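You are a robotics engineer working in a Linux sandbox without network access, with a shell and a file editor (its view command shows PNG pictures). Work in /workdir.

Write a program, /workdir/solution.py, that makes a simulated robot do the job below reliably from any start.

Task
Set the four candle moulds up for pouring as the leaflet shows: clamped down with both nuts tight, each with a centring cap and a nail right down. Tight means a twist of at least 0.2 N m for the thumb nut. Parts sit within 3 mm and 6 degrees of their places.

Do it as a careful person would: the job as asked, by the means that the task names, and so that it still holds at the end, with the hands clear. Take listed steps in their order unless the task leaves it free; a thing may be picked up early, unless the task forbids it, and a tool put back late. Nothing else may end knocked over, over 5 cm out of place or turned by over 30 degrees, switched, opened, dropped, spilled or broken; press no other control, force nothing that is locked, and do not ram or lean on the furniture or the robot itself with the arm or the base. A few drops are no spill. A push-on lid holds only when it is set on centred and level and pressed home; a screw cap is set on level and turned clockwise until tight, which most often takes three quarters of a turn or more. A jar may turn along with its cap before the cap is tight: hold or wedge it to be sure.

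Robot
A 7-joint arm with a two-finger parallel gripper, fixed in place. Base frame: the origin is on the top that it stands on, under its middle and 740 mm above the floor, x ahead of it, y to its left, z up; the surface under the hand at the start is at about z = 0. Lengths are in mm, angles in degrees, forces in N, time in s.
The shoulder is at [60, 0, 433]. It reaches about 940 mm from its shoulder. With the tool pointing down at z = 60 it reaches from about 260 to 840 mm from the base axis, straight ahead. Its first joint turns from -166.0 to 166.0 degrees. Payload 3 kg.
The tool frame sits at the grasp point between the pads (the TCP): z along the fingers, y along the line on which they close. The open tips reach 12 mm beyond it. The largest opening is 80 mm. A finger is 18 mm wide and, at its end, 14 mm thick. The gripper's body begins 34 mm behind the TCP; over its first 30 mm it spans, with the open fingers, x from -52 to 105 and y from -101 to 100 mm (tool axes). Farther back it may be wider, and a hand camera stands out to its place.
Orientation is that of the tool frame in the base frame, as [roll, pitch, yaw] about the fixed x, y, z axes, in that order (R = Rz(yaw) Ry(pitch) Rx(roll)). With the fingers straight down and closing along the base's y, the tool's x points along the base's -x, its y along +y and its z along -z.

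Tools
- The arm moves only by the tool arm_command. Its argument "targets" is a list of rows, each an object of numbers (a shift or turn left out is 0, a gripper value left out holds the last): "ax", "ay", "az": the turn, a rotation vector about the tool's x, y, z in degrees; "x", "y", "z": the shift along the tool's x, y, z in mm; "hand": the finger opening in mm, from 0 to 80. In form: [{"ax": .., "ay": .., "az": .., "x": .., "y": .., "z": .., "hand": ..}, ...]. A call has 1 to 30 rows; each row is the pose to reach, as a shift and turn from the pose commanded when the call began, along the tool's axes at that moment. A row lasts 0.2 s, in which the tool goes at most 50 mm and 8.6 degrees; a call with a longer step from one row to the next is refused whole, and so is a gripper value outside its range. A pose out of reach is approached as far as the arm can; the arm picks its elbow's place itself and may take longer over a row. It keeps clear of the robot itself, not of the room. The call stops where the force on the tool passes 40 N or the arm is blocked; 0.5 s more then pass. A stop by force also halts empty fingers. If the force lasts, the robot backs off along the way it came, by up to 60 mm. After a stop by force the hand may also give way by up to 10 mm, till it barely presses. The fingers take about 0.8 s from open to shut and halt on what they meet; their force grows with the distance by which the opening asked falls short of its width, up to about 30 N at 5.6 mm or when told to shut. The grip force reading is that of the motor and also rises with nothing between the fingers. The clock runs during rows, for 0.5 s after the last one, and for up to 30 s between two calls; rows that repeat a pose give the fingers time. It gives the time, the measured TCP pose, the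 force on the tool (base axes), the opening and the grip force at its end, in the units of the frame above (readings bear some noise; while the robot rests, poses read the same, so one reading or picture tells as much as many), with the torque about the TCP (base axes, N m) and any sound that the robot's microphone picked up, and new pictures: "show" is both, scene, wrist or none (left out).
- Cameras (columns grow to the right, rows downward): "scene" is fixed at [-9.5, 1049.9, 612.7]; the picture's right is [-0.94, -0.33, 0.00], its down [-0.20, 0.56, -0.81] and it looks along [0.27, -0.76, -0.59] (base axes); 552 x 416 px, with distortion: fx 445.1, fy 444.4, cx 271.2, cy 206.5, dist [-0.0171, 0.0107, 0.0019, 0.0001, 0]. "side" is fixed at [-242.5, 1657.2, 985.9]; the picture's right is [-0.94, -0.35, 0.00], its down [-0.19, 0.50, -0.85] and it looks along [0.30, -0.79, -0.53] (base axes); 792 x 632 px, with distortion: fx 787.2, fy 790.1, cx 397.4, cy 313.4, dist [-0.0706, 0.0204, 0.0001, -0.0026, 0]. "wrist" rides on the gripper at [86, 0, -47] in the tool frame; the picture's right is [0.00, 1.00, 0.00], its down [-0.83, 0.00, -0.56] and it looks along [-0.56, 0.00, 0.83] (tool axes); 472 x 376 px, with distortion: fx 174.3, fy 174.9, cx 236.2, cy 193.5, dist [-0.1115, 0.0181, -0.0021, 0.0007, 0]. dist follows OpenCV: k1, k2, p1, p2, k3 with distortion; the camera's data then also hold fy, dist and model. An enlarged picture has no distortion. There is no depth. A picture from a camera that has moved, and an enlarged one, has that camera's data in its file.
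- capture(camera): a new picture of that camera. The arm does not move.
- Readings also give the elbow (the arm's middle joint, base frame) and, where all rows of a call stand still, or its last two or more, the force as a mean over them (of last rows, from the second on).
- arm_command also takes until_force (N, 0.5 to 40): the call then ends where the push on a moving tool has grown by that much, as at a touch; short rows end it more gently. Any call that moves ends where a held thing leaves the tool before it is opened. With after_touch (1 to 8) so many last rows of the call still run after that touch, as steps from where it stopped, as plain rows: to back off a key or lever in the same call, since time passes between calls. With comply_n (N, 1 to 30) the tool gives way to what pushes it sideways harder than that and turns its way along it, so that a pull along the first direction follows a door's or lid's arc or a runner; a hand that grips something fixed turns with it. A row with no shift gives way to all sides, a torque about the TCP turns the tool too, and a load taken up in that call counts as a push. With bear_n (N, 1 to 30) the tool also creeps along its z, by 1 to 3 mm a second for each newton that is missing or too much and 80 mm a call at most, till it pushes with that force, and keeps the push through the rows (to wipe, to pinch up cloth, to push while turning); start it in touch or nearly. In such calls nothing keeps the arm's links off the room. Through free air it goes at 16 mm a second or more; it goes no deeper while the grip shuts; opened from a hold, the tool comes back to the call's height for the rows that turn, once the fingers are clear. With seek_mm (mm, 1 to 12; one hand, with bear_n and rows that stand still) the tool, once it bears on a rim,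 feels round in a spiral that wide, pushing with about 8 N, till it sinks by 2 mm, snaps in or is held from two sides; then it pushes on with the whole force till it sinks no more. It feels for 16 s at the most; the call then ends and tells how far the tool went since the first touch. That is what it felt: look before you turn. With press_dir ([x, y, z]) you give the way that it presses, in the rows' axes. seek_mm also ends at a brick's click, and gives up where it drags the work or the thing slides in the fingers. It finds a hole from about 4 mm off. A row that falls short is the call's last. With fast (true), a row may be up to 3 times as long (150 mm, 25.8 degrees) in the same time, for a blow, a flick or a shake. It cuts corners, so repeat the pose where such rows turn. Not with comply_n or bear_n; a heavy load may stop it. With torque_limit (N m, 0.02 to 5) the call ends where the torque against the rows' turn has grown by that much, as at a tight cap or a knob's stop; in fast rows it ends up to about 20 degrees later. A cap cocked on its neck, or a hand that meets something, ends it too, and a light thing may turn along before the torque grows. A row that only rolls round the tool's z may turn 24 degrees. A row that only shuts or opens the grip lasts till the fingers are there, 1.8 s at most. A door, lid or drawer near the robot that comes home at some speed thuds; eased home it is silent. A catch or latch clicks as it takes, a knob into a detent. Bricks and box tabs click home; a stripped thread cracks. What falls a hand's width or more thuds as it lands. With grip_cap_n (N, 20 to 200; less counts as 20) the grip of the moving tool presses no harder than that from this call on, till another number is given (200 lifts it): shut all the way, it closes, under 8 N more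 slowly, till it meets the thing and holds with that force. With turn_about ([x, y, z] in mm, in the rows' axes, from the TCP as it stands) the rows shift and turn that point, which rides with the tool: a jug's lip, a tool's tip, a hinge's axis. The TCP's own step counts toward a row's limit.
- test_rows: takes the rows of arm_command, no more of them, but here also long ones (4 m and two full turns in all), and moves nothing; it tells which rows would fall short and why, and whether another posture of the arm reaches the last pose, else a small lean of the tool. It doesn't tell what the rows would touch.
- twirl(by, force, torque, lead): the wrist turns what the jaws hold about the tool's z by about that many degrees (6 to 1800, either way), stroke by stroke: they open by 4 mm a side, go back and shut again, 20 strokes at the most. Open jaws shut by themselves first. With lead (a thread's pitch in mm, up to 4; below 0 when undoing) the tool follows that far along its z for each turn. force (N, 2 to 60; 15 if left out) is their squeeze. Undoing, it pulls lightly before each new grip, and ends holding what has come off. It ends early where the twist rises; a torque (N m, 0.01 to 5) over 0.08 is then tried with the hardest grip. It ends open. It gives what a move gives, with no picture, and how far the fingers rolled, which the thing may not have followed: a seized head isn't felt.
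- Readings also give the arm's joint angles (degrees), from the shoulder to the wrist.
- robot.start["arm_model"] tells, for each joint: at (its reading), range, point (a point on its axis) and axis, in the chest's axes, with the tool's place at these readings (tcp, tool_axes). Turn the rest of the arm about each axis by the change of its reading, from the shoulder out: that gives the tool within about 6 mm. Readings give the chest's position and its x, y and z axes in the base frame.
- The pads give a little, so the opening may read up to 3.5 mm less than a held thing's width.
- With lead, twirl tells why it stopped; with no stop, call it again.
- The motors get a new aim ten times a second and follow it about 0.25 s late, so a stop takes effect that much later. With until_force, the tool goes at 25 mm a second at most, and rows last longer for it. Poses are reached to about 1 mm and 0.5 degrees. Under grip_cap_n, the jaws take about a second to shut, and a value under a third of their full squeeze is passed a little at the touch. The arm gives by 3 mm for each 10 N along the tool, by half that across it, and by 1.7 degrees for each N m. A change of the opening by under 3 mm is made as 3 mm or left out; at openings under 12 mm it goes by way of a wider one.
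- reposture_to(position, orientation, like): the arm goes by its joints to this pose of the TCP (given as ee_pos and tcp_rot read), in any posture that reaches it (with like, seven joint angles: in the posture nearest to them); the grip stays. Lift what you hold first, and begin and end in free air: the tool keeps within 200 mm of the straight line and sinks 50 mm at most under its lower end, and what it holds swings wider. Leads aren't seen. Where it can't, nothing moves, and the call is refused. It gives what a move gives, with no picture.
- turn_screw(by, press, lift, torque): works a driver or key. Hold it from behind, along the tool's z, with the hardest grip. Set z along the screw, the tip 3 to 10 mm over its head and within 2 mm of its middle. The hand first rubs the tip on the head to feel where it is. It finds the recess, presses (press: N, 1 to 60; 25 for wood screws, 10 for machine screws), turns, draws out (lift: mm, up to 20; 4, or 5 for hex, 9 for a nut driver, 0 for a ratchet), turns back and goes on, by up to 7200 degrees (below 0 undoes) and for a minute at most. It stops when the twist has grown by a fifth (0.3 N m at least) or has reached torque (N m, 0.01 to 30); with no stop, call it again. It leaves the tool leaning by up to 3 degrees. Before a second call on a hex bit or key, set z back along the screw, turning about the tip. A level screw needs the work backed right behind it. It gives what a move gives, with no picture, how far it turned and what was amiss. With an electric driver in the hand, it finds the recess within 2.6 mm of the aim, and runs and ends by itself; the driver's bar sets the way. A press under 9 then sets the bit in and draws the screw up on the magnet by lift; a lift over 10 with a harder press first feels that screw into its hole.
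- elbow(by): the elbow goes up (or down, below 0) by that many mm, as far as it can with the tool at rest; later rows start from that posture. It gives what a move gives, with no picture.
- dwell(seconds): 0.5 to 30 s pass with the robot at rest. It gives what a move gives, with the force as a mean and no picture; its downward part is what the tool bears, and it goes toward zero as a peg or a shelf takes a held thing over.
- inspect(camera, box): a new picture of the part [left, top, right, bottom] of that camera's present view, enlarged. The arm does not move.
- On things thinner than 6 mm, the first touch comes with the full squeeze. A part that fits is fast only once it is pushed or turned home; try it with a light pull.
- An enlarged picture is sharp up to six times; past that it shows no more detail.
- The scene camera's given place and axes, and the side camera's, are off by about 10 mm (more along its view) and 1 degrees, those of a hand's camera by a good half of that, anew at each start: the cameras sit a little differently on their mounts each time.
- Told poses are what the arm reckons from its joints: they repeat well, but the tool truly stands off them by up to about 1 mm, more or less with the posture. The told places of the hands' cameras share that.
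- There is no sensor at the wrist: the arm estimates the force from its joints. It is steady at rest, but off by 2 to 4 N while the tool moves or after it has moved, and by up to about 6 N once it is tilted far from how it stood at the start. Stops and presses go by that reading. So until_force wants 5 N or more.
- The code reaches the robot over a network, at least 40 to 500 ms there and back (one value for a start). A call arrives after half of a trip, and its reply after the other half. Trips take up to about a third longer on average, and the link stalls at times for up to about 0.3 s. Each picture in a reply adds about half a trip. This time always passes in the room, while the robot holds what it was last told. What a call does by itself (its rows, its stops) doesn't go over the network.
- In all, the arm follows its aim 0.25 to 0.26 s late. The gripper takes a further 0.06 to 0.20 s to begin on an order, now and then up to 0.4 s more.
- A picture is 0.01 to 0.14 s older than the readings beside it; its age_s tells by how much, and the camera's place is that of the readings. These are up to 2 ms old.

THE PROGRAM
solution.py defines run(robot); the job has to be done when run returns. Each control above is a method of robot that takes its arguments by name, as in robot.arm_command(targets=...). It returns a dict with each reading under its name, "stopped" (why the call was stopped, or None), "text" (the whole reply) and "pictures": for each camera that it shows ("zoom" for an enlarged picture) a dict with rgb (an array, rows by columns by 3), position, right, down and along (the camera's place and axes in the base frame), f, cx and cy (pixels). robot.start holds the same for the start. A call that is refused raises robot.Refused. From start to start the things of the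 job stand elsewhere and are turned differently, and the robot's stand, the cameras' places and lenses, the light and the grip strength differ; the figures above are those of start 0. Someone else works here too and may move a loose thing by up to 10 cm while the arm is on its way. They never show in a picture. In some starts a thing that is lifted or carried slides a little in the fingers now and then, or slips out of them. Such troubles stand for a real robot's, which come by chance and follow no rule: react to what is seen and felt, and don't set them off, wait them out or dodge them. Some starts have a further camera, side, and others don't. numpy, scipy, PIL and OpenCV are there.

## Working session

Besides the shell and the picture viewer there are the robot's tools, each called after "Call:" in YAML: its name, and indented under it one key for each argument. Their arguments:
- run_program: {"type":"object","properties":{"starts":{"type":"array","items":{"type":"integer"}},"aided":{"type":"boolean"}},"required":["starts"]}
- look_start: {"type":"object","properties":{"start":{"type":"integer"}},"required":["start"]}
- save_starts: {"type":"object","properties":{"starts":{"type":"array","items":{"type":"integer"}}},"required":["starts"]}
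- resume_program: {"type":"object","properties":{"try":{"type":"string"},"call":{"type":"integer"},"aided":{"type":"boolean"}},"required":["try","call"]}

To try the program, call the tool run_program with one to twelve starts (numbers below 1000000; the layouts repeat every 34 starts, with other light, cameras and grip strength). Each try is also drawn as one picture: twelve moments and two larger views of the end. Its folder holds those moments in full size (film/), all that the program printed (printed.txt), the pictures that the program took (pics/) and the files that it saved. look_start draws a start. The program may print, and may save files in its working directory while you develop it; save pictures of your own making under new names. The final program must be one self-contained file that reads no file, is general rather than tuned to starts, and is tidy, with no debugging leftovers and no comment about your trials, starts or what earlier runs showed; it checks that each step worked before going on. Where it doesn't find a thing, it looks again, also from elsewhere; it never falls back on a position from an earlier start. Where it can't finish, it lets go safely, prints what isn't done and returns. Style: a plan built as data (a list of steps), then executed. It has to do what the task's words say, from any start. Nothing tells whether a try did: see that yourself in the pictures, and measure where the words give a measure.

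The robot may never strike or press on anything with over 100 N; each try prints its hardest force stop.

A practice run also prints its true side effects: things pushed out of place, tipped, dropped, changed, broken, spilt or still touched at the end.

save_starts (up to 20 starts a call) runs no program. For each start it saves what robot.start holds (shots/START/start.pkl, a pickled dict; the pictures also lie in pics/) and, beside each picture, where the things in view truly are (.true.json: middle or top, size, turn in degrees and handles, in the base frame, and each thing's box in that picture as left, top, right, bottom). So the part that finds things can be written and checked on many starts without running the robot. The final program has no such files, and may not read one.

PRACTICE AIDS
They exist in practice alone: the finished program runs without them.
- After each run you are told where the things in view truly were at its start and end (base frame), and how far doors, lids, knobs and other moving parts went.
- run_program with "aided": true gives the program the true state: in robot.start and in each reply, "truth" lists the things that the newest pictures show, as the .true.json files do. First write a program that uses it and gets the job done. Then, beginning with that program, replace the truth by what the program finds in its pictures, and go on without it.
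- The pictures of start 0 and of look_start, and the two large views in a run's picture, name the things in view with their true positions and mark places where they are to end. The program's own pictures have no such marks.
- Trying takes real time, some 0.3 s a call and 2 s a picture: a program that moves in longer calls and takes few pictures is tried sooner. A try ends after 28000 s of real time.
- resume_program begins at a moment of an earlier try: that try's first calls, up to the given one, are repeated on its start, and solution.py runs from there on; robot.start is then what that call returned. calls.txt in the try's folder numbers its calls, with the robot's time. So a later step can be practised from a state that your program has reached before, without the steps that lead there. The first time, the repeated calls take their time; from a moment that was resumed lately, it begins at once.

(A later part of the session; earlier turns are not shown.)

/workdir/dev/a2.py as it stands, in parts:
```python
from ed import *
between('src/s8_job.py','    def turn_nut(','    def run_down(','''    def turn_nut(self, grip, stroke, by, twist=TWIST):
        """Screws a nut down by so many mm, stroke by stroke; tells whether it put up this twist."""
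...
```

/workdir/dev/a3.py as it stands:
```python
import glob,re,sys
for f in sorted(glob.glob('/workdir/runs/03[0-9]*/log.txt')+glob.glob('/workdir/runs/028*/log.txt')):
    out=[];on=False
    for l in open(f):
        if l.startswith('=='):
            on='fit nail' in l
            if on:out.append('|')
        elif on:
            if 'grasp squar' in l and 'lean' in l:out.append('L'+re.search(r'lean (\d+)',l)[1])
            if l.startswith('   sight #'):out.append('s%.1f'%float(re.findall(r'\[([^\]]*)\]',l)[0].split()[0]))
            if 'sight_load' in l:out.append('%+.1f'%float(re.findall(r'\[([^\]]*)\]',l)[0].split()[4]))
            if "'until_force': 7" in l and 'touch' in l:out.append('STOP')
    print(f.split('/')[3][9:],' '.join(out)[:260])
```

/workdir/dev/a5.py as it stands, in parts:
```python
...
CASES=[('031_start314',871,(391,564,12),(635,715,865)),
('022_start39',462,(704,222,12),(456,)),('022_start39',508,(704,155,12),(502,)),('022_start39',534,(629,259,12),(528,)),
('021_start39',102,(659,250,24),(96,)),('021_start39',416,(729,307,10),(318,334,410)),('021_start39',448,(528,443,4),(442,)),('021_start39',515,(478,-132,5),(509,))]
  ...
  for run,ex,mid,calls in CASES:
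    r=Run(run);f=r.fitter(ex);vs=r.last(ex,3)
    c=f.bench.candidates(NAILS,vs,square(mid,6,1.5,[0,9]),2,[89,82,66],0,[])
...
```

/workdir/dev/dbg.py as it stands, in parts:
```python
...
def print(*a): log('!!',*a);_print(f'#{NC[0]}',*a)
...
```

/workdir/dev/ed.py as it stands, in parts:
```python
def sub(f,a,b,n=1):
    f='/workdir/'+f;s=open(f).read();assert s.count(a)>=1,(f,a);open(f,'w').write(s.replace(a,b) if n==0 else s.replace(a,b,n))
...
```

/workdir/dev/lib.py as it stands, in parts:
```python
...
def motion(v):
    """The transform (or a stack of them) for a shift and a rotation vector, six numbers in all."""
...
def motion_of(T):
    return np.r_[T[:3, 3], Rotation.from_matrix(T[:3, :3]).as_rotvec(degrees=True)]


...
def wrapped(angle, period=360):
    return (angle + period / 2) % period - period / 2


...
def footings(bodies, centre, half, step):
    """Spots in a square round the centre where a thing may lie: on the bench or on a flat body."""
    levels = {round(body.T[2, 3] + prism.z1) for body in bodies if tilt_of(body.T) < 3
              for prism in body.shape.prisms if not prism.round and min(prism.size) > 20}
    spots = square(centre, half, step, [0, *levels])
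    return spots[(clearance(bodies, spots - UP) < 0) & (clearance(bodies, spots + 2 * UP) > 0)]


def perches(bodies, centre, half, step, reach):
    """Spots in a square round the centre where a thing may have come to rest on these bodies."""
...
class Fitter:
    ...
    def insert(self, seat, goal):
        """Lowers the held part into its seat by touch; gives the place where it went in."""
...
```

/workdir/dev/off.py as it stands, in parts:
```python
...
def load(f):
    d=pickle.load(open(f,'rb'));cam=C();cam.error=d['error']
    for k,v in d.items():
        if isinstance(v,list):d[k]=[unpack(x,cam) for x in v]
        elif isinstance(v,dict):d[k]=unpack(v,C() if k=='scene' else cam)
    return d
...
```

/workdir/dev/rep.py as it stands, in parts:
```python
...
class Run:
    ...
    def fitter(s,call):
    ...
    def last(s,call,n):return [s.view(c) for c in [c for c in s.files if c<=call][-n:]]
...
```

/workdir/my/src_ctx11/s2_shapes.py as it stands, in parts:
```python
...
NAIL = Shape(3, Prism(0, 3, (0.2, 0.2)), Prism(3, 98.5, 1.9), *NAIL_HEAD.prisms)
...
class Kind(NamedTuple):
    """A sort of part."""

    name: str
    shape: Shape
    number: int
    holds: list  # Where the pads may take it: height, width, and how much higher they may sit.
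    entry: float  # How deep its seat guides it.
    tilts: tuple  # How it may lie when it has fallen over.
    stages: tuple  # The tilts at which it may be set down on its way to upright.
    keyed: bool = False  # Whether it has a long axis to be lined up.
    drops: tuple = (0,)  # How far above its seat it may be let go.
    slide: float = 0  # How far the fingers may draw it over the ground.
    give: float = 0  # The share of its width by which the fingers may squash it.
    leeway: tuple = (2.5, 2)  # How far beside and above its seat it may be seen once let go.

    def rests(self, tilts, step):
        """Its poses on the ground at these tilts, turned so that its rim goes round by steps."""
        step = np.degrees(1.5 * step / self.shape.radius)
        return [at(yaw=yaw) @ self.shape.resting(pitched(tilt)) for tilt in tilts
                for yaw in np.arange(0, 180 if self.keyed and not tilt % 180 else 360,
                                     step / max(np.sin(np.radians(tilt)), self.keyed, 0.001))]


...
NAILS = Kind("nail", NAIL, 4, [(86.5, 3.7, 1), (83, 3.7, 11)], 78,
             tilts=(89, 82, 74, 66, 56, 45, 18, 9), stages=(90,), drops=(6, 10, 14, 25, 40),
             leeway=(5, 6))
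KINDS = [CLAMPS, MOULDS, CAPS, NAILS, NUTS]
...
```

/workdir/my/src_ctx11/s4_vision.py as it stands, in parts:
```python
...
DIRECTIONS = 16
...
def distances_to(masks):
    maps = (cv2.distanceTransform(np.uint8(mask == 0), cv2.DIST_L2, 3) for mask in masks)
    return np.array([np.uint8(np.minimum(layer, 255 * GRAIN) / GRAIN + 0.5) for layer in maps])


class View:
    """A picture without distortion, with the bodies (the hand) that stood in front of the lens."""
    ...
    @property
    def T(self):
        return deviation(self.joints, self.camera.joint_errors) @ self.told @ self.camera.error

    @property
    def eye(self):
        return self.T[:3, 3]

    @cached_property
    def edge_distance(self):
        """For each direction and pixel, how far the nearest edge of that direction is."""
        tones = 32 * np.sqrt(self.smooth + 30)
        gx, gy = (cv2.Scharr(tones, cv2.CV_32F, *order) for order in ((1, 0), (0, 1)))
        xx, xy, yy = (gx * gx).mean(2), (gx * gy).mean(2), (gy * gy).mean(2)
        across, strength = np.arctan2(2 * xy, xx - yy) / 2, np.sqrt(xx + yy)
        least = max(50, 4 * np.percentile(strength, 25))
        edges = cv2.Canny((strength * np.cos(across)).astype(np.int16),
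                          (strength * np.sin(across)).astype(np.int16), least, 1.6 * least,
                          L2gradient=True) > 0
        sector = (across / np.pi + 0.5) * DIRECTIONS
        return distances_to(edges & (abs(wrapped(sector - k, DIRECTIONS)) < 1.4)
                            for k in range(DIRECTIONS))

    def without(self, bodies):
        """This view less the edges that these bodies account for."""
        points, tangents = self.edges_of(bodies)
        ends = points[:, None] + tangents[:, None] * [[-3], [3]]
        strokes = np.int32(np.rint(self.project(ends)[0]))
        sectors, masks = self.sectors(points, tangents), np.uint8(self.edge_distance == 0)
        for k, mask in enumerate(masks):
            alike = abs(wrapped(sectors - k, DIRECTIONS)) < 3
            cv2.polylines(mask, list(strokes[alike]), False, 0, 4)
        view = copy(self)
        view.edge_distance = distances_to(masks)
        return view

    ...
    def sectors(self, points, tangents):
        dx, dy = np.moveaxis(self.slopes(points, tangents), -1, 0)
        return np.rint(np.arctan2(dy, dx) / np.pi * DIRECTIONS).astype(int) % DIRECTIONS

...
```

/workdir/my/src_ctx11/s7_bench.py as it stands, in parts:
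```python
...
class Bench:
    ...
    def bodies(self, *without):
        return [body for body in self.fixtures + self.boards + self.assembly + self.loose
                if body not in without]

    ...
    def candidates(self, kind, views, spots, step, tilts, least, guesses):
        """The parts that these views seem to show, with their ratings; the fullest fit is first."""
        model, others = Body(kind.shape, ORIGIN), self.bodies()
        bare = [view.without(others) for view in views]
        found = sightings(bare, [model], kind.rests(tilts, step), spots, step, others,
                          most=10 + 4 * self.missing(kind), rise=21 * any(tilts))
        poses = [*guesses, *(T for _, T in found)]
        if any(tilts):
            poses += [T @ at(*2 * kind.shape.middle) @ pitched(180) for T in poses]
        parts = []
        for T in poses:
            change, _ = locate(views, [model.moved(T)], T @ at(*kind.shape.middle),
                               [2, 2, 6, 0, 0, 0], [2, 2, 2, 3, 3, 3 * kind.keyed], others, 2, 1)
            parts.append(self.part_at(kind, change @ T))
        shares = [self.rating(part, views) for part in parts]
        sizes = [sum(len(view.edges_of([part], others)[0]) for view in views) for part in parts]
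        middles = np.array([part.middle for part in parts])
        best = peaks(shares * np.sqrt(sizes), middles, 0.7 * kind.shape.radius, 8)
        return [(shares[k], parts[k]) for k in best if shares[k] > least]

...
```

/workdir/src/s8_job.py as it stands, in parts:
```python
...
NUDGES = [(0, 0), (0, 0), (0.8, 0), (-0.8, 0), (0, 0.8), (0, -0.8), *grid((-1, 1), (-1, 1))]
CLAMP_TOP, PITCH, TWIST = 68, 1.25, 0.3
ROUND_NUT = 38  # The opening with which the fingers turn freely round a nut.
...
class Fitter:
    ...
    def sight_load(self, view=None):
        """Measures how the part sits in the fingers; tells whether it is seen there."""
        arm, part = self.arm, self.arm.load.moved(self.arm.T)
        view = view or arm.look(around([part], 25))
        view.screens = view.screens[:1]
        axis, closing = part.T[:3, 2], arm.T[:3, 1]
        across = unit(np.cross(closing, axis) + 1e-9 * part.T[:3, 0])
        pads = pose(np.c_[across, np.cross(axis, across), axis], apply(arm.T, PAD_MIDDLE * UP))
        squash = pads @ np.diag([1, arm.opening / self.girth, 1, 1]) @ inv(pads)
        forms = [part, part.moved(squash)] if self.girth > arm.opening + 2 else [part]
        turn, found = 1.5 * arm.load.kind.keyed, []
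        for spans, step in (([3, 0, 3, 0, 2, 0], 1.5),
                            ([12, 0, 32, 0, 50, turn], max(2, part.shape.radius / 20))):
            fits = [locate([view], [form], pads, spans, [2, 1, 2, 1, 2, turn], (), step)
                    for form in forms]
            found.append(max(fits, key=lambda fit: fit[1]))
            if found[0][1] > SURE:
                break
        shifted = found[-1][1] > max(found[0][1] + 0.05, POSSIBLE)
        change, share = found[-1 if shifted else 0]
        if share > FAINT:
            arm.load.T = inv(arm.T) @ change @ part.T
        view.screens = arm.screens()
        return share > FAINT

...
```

```bash
cd /workdir && export OMP_NUM_THREADS=1 OPENBLAS_NUM_THREADS=1 && python3 dev/a3.py | cut -c1-230
```

```text
204 | L0 s0.5 +0.2 +0.8 -1.0 | L0 s-0.1 +0.4 -0.4 +1.0 | L0 s0.0 -0.0 +0.1 -0.8 | L0 s-0.0 -0.1 +1.4 -0.7
206 | L14 s-0.1 -2.2 +1.2 +0.4 | L7 s-0.1 -1.9 +2.0 -1.1 STOP +2.3 -0.2 | L0 s-0.3 -1.4 +1.3 -0.5 | L0 s-0.1 -0.2 +0.3 +0.4
207 | L14 s-0.1 -0.6 +0.1 +0.0 | L0 s-0.6 -0.0 -0.7 +0.5 | L0 s-0.3 -0.3 +1.3 -0.9 | L0 s-0.8 +0.2 +0.4 -0.7
210 | L24 s-0.0 -1.2 -0.0 +0.0 | L7 s-0.4 -1.2 -0.6 +1.1 | L2 s-1.3 -0.5 -0.8 -0.3 | L0 s-0.5 -0.3 +0.4 +0.2
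215 | L34 s1.9 +0.5 -0.1 +0.3 | L14 s2.7 +1.7 -0.0 -0.1 | L13 s3.0 +1.0 +0.3 -0.3 | L7 s3.1 +1.7 +0.1 -1.0
216 | L14 s0.2 +0.6 +0.9 -0.6 | L7 s0.4 +0.5 +0.9 -1.2 | L1 s0.1 -0.7 -0.7 +0.6 | L0 s-0.0 +0.3 +1.3 +0.8
217 | L14 s-0.9 -0.8 +0.2 +0.7 | L1 s-1.1 -0.8 +0.4 +1.4 | L0 s-0.5 -0.5 +1.3 -1.2 | L0 s-0.6 -1.2 +0.7 +0.1
219 
220 | L14 s-0.8 -0.2 -0.6 +0.6 | L6 s-1.0 +0.3 -0.2 +0.9 | L0 s-0.3 -1.8 +0.3 -0.0 | L0 s-0.4 +0.3 -0.1 +0.2
221 | L34 s-0.1 -0.5 +0.2 +0.2 | L23 s-0.6 -0.5 -0.2 -0.1 | L14 s0.2 -0.4 +1.0 -0.5 | L7 s0.1 -0.4 +0.6 -0.3
231 | L14 s0.1 +3.0 +0.7 +0.4 | L1 s-0.3 +0.8 -0.7 -0.3 | L0 s-0.1 -0.4 +1.2 -0.1 | L0 s-0.0 -0.2 +0.1 +0.2
233 | L0 s0.2 -0.3 -0.1 -0.1 | L0 s0.2 -0.7 +0.2 +0.1 | L0 s0.3 -0.9 +0.6 +0.6 | L0 s0.1 -0.8 +0.0 +0.3
273 | L0 s-0.3 +0.2 -0.5 +0.9 | L1 s0.1 +0.4 -0.0 -0.9 | L0 s-0.3 -0.4 +0.4 +0.4 | L0 s-0.1 -0.1 +0.3 +1.1
276 | L0 s-0.6 -0.4 -0.0 -0.2 | L0 s-0.5 -1.5 +0.2 +1.2 | L1 s-1.0 -1.0 +1.8 -0.0 | L1 s-0.9 +0.6 -0.7 -0.2
277 | L0 s-1.1 +0.2 +0.8 +0.2 | L1 s-0.6 +1.0 -0.1 +0.5 | L0 s-0.9 -1.7 +0.2 +0.1 | L0 s-1.1 -1.5 +0.8 -0.6
279 | L14 s0.5 -0.8 +0.7 -0.5 | L0 s-0.0 -0.7 +0.8 +0.0 | L1 s-0.1 +0.9 -0.9 +0.8 | L0 s0.1 -0.4 -0.1 +1.0
280 | L7 s-1.0 -0.0 +0.5 +0.2 | L0 s-0.8 +0.6 +0.7 +1.6 | L0 s-0.5 -0.7 -0.2 +0.0 | L1 s-1.1 -0.1 +0.9 -0.1
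281 | L24 s0.1 -1.0 +0.5 -0.4 | L7 s-0.3 -0.6 +0.1 +1.0 | L6 s-0.1 +0.3 -0.0 +0.6 | L0 s-0.3 -0.5 +0.8 +0.6
282 | L14 s-0.9 -1.3 +0.6 +2.3 -0.1 | L1 s-0.7 -0.5 +0.9 +1.0 | L1 s-0.5 -0.1 +2.2 -1.6 | L0 s-0.5 -0.3 -0.5 +1.1
286 | L24 s-0.1 -0.9 +0.7 -0.5 | L14 s-0.1 -1.6 +0.9 -0.1 | L13 s1.4 +0.3 +0.1 -0.3 | L0 s0.7 -0.1 -0.0 -0.1
290 | L13 s-1.2 -0.7 +0.6 -0.0 | L1 s-0.9 -0.7 +0.4 +0.1 | L0 s-0.4 -1.3 +0.4 +1.1 | L0 s-0.5 +0.4 -0.3 +0.5
291 | L14 s-0.3 -1.3 +1.1 -0.4 | L1 s-0.7 +0.4 -0.1 +0.7 | L0 s-0.4 -1.0 +1.4 +0.9 | L0 s-0.5 -0.4 +0.3 +0.2
292 | L14 s0.0 -0.4 +0.3 +2.6 -0.5 | L1 s-0.2 -0.2 -0.3 +0.5 | L0 s0.7 +2.5 -0.5 +0.1 | L0 s0.0 +1.2 -0.6 -0.2
293 | L14 s0.3 -2.0 +2.8 -0.4 | L0 s0.3 -1.0 +0.8 -0.4 | L1 s-0.5 +0.5 -1.3 -0.4 | L0 s-0.2 -0.6 -0.1 +0.4
289 | L33 s-0.4 -0.4 +0.3 -0.0 | L13 s-0.5 -0.5 +0.6 +0.4 | L14 s-0.9 -0.8 +0.6 +0.5 | L7 s-0.5 -0.9 +0.8 -0.6
294 | L14 s-0.1 -0.8 +0.6 -0.0 | L6 s-0.9 +0.3 -0.7 +0.2 | L0 s-0.3 -1.0 +0.2 -0.8 | L0 s-0.7 -0.1 -0.5 +0.4
295 | L14 s0.5 -0.7 +0.5 +0.4 | L7 s0.3 -1.1 +1.0 +0.2 | L1 s-0.0 +0.3 +0.6 -0.6 | L0 s0.2 -1.2 +0.5 +1.2
296 | L14 s-0.3 -0.6 +0.3 +0.2 | L0 s-0.2 +0.7 +0.1 +0.3 | L2 s-0.4 +1.3 +0.6 -0.4 | L0 s-0.6 +0.0 -0.1 +0.9
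297 | L24 s-0.6 -1.0 +0.4 -0.1 | L13 s-0.2 -0.5 +0.5 -0.5 | L14 s-0.4 -1.2 -0.0 +0.3 | L0 s-0.0 -1.0 +0.2 +0.0
298 | L0 s-0.3 +0.7 +0.1 +1.3 | L0 s-0.0 +0.6 -0.2 -0.4 | L1 s-0.2 +0.7 -0.5 -0.3 | L0 s-0.1 +0.7 -0.9 +1.0
300 | L14 s0.8 +0.3 +0.5 +3.2 +1.7 STOP -1.0 STOP -0.6 STOP -3.9 -2.4 -0.4 | L1 s2.0 -1.3 +0.1 +0.6 | L0 s1.3 +1.0 -0.3 +0.0 | L0 s1.2 +0.3 -0.0 +1.0
302 | L0 s0.4 -0.4 +0.4 -1.4 | L1 s0.3 +0.3 +0.9 -0.6 | L0 s0.4 +1.1 +1.0 -0.3 | L0 s-0.2 -0.1 +0.6 -0.1
303 | L24 s-0.5 -0.7 -0.0 +0.1 | L14 s-0.2 -0.5 +1.0 -0.8 | L7 s-0.1 -0.6 -0.1 +1.0 | L0 s-0.2 -0.5 +0.1 +0.7
304 | L13 s0.2 -1.0 +0.2 +0.2 | L13 s0.6 +0.4 -0.3 +0.0 | L6 s0.3 +1.8 +1.3 -0.7 +1.1 | L0 s0.3 -0.8 +0.7 +0.7
305 | L14 s-0.1 -0.3 +0.9 +0.1 | L0 s0.0 +0.7 +0.7 -0.9 | L0 s-0.5 -0.8 -0.5 -0.2 | L0 s0.5 -0.0 -0.2 +0.8
314 | L7 s1.4 -0.0 L7 s-0.6 +0.3 -0.6 +2.1 | L0 s-0.7 +2.0 +0.6 -0.6 | L0 s-0.4 +0.0 +0.9 +0.5 | L23 s0.6 -3.5 +46.8 -1.5 +0.1 STOP -2.1 +0.3 STOP +2.3 STOP -0.2 STOP -0.4 STOP -1.8 STOP L1 s-6.4 L8 s0.4 -1.2 +0.1 +0.8
```

```bash
cd /workdir && export OMP_NUM_THREADS=1 OPENBLAS_NUM_THREADS=1 && sed -i 's/f=r.fitter(ex);vs/f=r.fitter(ex-1);vs/' dev/a5.py && ls runs/021_start39 runs/022_start39 | head -20; timeout 500 python3 dev/a5.py
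```

```text
runs/021_start39:
calls.txt
d0102_exam.jpg
d0105_sight.jpg
d0111_sight.jpg
d0152_exam.jpg
d0197_exam.jpg
d0223_exam.jpg
d0271_exam.jpg
d0324_exam.jpg
d0340_exam.jpg
d0346_exam.jpg
d0353_exam.jpg
d0379_exam.jpg
d0387_exam.jpg
d0416_exam.jpg
d0423_sight_load.jpg
d0424_sight_load.jpg
d0430_let_go.jpg
d0448_exam.jpg
031_start314 871 0.627357174476422 [391.13 564.43  11.92] 88.28066826245335
   635 least 88.0 nail [ 653.  766. 1664. 2423.] image [130. 258. 600.]
   635 least 73.0 nail [ 175.  260. 1378. 2132.] image [105. 181. 297.]
   715 least 82.0 nail [1358. 1804. 2012. 2143.] image [134. 230. 395.]
   715 least 80.0 nail [ 748.  857. 1687. 2395.] image [122. 218. 462.]
   865 least 92.0 nail [ 607.  691. 1616. 2419.] image [133. 253. 552.]
   865 least 57.0 nail [ 486.  682. 1332. 1902.] image [ 65. 117. 163.]
022_start39 462 0.7118839693371232 [703.63 221.76  12.04] 88.4435869371931
   456 least 103.0 nail [ 725.  868. 1232. 1482.] image [137. 254. 521.]
   456 least 155.0 nail [ 262.  346. 1408. 1938.] image [136. 203. 290.]
022_start39 508 0.6456975497751257 [704.51 155.34  12.08] 88.30625815319699
   502 least 86.0 nail [556. 645. 759. 883.] image [126. 191. 256.]
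   502 least 90.0 nail [ 587.  735.  919. 1100.] image [138. 241. 484.]
022_start39 534 0.6313320242316813 [629.42 258.31  11.94] 88.33709685311351
   528 least 54.0 nail [ 438.  658. 1075. 1266.] image [ 65. 181. 304.]
   528 least 88.0 nail [400. 555. 709. 811.] image [120. 210. 361.]
021_start39 102 0.8034190484588482 [658.57 249.2   26.33] 69.98553517276618
   96 least 101.0 nail [305. 358. 556. 782.] image [151. 354. 744.]
   96 least 60.0 nail [ 552.  625.  789. 1308.] image [ 92. 197. 436.]
021_start39 416 0.6578476857466626 [729.03 307.73  10.62] 90.19044110054179
   318 least 90.0 nail [ 807. 1144. 1667. 2133.] image [171. 487. 846.]
   318 least 66.0 nail [ 488.  948. 1728. 1833.] image [138. 433. 842.]
   334 least 68.0 nail [ 300.  438. 1740. 1947.] image [120. 279. 539.]
   334 least 53.0 nail [ 556.  845. 1383. 1583.] image [102. 351. 801.]
   410 least 74.0 nail [ 878. 1143. 1309. 1501.] image [163. 534. 896.]
   410 least 78.0 nail [ 542.  969. 1320. 1561.] image [213. 547. 875.]
021_start39 448 0.651896465604452 [528.06 442.72   3.03] 88.3575602291953
   442 least 56.0 nail [ 925.  970. 1027. 1750.] image [ 75. 244. 485.]
   442 least 55.0 nail [1148. 1283. 1507. 1818.] image [ 47. 134. 329.]
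021_start39 515 0.7263103868181369 [ 478.15 -132.02    3.19] 88.08951686992127
   509 least 102.0 nail [196. 275. 536. 696.] image [185. 484. 879.]
   509 least 71.0 nail [ 517.  598.  958. 1108.] image [111. 462. 850.]
```

```bash
cd /workdir && export OMP_NUM_THREADS=1 OPENBLAS_NUM_THREADS=1 && rm -rf my/src_ctx12 && cp -r src my/src_ctx12 && cat dev/ed.py dev/off.py dev/build.py && python3 - <<'E'
import sys;sys.path.insert(0,'dev')
from ed import *
f='src/s4_vision.py'
sub(f,'''    @cached_property
    def edge_distance(self):
        """For each direction and pixel, how far the nearest edge of that direction is."""
        tones''','''    def edge_masks(self, contrast=1):
        """For each direction, the edges that have so many times the least contrast that counts."""
        tones''')
sub(f,'''least = max(50, 4 * np.percentile(strength, 25))''','''least = contrast * max(50, 4 * np.percentile(strength, 25))''')
sub(f,'''        return distances_to(edges & (abs(wrapped(sector - k, DIRECTIONS)) < 1.4)
                            for k in range(DIRECTIONS))

    def without(self, bodies):
        """This view less the edges that these bodies account for."""''','''        return np.uint8([edges & (abs(wrapped(sector - k, DIRECTIONS)) < 1.4)
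                         for k in range(DIRECTIONS)])

    @cached_property
    def edge_distance(self):
        """For each direction and pixel, how far the nearest edge of that direction is."""
        return distances_to(self.edge_masks())

    def without(self, bodies, contrast):
        """This view less its fainter edges and those that these bodies account for."""''')
sub(f,'''self.sectors(points, tangents), np.uint8(self.edge_distance == 0)''','''self.sectors(points, tangents), self.edge_masks(contrast)''')
sub('src/s7_bench.py','view.without(others)','view.without(others, kind.contrast)')
sub('src/s2_shapes.py','''    leeway: tuple = (2.5, 2)  # How far beside and above its seat it may be seen once let go.
''','''    leeway: tuple = (2.5, 2)  # How far beside and above its seat it may be seen once let go.
    contrast: float = 1  # How far its edges stand out from the wood's grain, which mimics some.
''')
sub('src/s2_shapes.py','leeway=(5, 6))','leeway=(5, 6), contrast=3)')
E
python3 dev/build.py dev/dbg.py
cat > dev/a6.py <<'E'
from rep import *
from a5 import CASES
import sys,time
N=pickle.load(open('/workdir/my/nails.pkl','rb'))
for run,ex,mid,calls in [CASES[int(i)] for i in sys.argv[1].split(',')]:
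    r=Run(run)
    for call in calls:
        f=r.fitter(call);b=f.bench;vs=r.last(call,8)
        # centre of the search = where the views look
        c=[]
        for g in (vs[:4],vs[4:]):
            d=np.mean([v.T[:3,:3]@inv(v.matrix)@np.r_[v.size/2,1] for v in g],0);e=g[0].eye;c.append(e-d*e[2]/d[2])
        centre=np.mean(c,0);dist=330 if norm(vs[0].eye-centre)<400 else 430
        area=b.bodies(*b.fixtures),centre,0.6*dist,3
        spots=np.vstack([footings(*area),perches(*area,.7*NAIL.radius)])
        out=[]
        for con in eval(sys.argv[2]):
            w=View.without;View.without=lambda s,o,c,w=w,con=con:w(s,o,con)
            t=time.process_time();found=b.candidates(NAILS,vs,spots,3,[0,*NAILS.tilts],.2,[]);View.without=w
            k=[i for i,(s,p) in enumerate(found) if norm(p.middle-mid)<20]
            out.append(f'c{con}: '+(f'rank {k[0]} {found[k[0]][0]:.2f}' if k else 'MISS')+f' other {max([s for i,(s,p) in enumerate(found) if i not in k]+[0]):.2f} {time.process_time()-t:.0f}s')
        print(run,call,centre.round(),dist,abs(centre-mid)[:2].max().round(),*out,sep=' | ',flush=True)
E
(timeout 570 python3 dev/a6.py 0,1,2 1,3,5 > my/a6a.txt 2>&1 &) ; timeout 570 python3 dev/a6.py 5,7,4 1,3,5 > my/a6b.txt 2>&1; sleep 2; cat my/a6a.txt my/a6b.txt
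```

```text
def sub(f,a,b,n=1):
    f='/workdir/'+f;s=open(f).read();assert s.count(a)>=1,(f,a);open(f,'w').write(s.replace(a,b) if n==0 else s.replace(a,b,n))
def between(f,a,b,new):
    f='/workdir/'+f;s=open(f).read();i=s.index(a);j=s.index(b,i+1) if b else len(s);open(f,'w').write(s[:i]+new+s[j:])
import sys,pickle,json,time,glob;sys.path.insert(0,'/workdir/dev')
from lib import *
from sheet import sheet
np.set_printoptions(precision=2,suppress=True,linewidth=200)
I=np.eye(4)
def show(T): return np.r_[T[:3,3],Rotation.from_matrix(T[:3,:3]).as_euler('xyz',degrees=True)]
def draw(view,group,others=(),S=2):
    im=cv2.resize(view.rgb[:,:,::-1],None,fx=S,fy=S,interpolation=cv2.INTER_CUBIC)
    if group:
        for u in view.project(view.edges_of(group,others)[0])[0]: cv2.circle(im,tuple(int(v) for v in ((u+.5)*S-.5)*8),8,(0,255,0),-1,cv2.LINE_AA,3)
    return im
class C: error=np.eye(4)
def unpack(d,cam,opening=80):
    M=d['matrix'];T=d['told']
    return View(dict(rgb=d['rgb'],f=M[0,0],fy=M[1,1],cx=M[0,2]+.5,cy=M[1,2]+.5,position=T[:3,3],right=T[:3,0],down=T[:3,1],along=T[:3,2]),cam,[Body(Shape(30,*gripper(opening)),d['hand'])])
def load(f):
    d=pickle.load(open(f,'rb'));cam=C();cam.error=d['error']
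    for k,v in d.items():
        if isinstance(v,list):d[k]=[unpack(x,cam) for x in v]
        elif isinstance(v,dict):d[k]=unpack(v,C() if k=='scene' else cam)
    return d
class Rob:
    class Refused(Exception):pass
    def __init__(s,k):s.start=pickle.load(open(f'/workdir/shots/{k%34}/start.pkl','rb'))
def pic(f,arm,opening=80,q=(0,)*7):
    d=json.load(open(f[:-4]+'.json'));d['rgb']=cv2.imread(f)[:,:,::-1]
    return View(d,arm.camera,q,[Body(Shape(30,*gripper(opening)),told_pose(d)@inv(arm.mount))])
import glob,sys
def text(extra=(),files=None):
    return '\n\n'.join(open(f).read() for f in (files or sorted(glob.glob('/workdir/src/s*.py')))+list(extra))
if __name__=='__main__':
    open('/workdir/dev/lib.py','w').write(text())
    open('/workdir/solution.py','w').write(text(sys.argv[1:]))
031_start314 | 635 | [315. 542.   0.] | 330 | 76.0 | c1: MISS other 0.58 75s | c3: rank 0 0.53 other 0.42 80s | c5: rank 0 0.53 other 0.42 79s
031_start314 | 715 | [298. 574.   0.] | 430 | 93.0 | c1: MISS other 0.66 97s | c3: rank 2 0.59 other 0.65 93s | c5: rank 0 0.59 other 0.57 94s
021_start39 | 318 | [623. 260.   0.] | 330 | 106.0 | c1: rank 0 0.61 other 0.41 70s | c3: rank 0 0.57 other 0.43 74s | c5: rank 0 0.61 other 0.43 74s
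021_start39 | 334 | [650. 216.   0.] | 330 | 91.0 | c1: rank 0 0.59 other 0.48 71s | c3: rank 0 0.59 other 0.45 70s | c5: rank 0 0.58 other 0.45 67s
```

```bash
cd /workdir && export OMP_NUM_THREADS=1 OPENBLAS_NUM_THREADS=1 && (timeout 570 python3 dev/a6.py 1,2,3,0 4, > my/a6a.txt 2>&1 &) ; timeout 570 python3 dev/a6.py 7,4,6,5 4, > my/a6b.txt 2>&1; sleep 2; cat my/a6a.txt my/a6b.txt
```

```text
022_start39 | 456 | [670. 293.   0.] | 330 | 71.0 | c4: rank 0 0.57 other 0.49 61s
022_start39 | 502 | [624. 263.   0.] | 330 | 108.0 | c4: rank 0 0.73 other 0.44 56s
022_start39 | 528 | [535. 435.   0.] | 330 | 176.0 | c4: rank 0 0.74 other 0.55 55s
031_start314 | 635 | [315. 542.   0.] | 330 | 76.0 | c4: rank 0 0.54 other 0.42 61s
031_start314 | 715 | [298. 574.   0.] | 430 | 93.0 | c4: rank 0 0.59 other 0.57 78s
031_start314 | 865 | [309. 562.   0.] | 330 | 82.0 | c4: rank 0 0.70 other 0.61 68s
021_start39 | 509 | [429.  10.   0.] | 330 | 142.0 | c4: rank 0 0.60 other 0.48 71s
021_start39 | 96 | [649. 291.   0.] | 330 | 41.0 | c4: rank 0 0.64 other 0.45 58s
021_start39 | 442 | [503. 364.   0.] | 330 | 79.0 | c4: rank 0 0.71 other 0.43 57s
021_start39 | 318 | [623. 260.   0.] | 330 | 106.0 | c4: rank 0 0.57 other 0.43 54s
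021_start39 | 334 | [650. 216.   0.] | 330 | 91.0 | c4: rank 0 0.58 other 0.45 56s
021_start39 | 410 | [636. 263.   0.] | 430 | 93.0 | c4: rank 0 0.70 other 0.57 99s
```

```bash
cd /workdir && export OMP_NUM_THREADS=1 OPENBLAS_NUM_THREADS=1 && python3 - <<'E'
import sys;sys.path.insert(0,'dev')
from ed import *
sub('src/s2_shapes.py','contrast=3)','contrast=4)')
sub('src/s2_shapes.py',"# How far its edges stand out from the wood's grain, which mimics some.","# How bold its edges have to be in a search, if wood grain mimics it.")
sub('src/s8_job.py','''        change, share = found[-1 if shifted else 0]
''','''        change, share = found[-1 if shifted else 0]
        if arm.load.kind is NAILS and not shifted:
            change = pads @ motion(NAIL_TRUST * motion_of(inv(pads) @ change @ pads)) @ inv(pads)
''')
sub('src/s8_job.py','''CLAMP_TOP, PITCH''','''NAIL_TRUST = np.array([0.5, 1, 0.5, 1, 0.5, 1])  # A held nail's lean toward the lens shows poorly.
CLAMP_TOP, PITCH''')
E
python3 dev/build.py dev/dbg.py; awk 'length>100' src/*.py; (timeout 560 python3 dev/mock.py 1 > my/m1.txt 2>&1 &); timeout 560 python3 dev/mock.py 14 > my/m2.txt 2>&1; sleep 3; tail -n 5 my/m1.txt my/m2.txt; df -h /workdir | tail -1; du -sh runs
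```

```text
==> my/m1.txt <==
1 mo8 mo15 nu0? nu0? ca25? ca45?(5) ca15 ca0(6) ca35(4) ca45(5) | <t cap 2:138> 64 2987 174s

==> my/m2.txt <==
14 mo25w mo15 mo15 mo15 nu0? nu0? ca45?(5) caX? caX? caX? cl8 nu8 nu35 ca25 ca25 ca45(5) ca45(5) na25(5) na15 na8 | < 2 down:-139><n nut 2:-139><n nut 2:-141><n nut 2:-141><n nut 2:-139><n nut 2:-141><n nut 2:-141><ut 2 up:-139>< 1 home:149>< 2 home:145> 70 3560 342s
/dev/vda        252G  7.5G   74G  10% /
4.0G	runs
```

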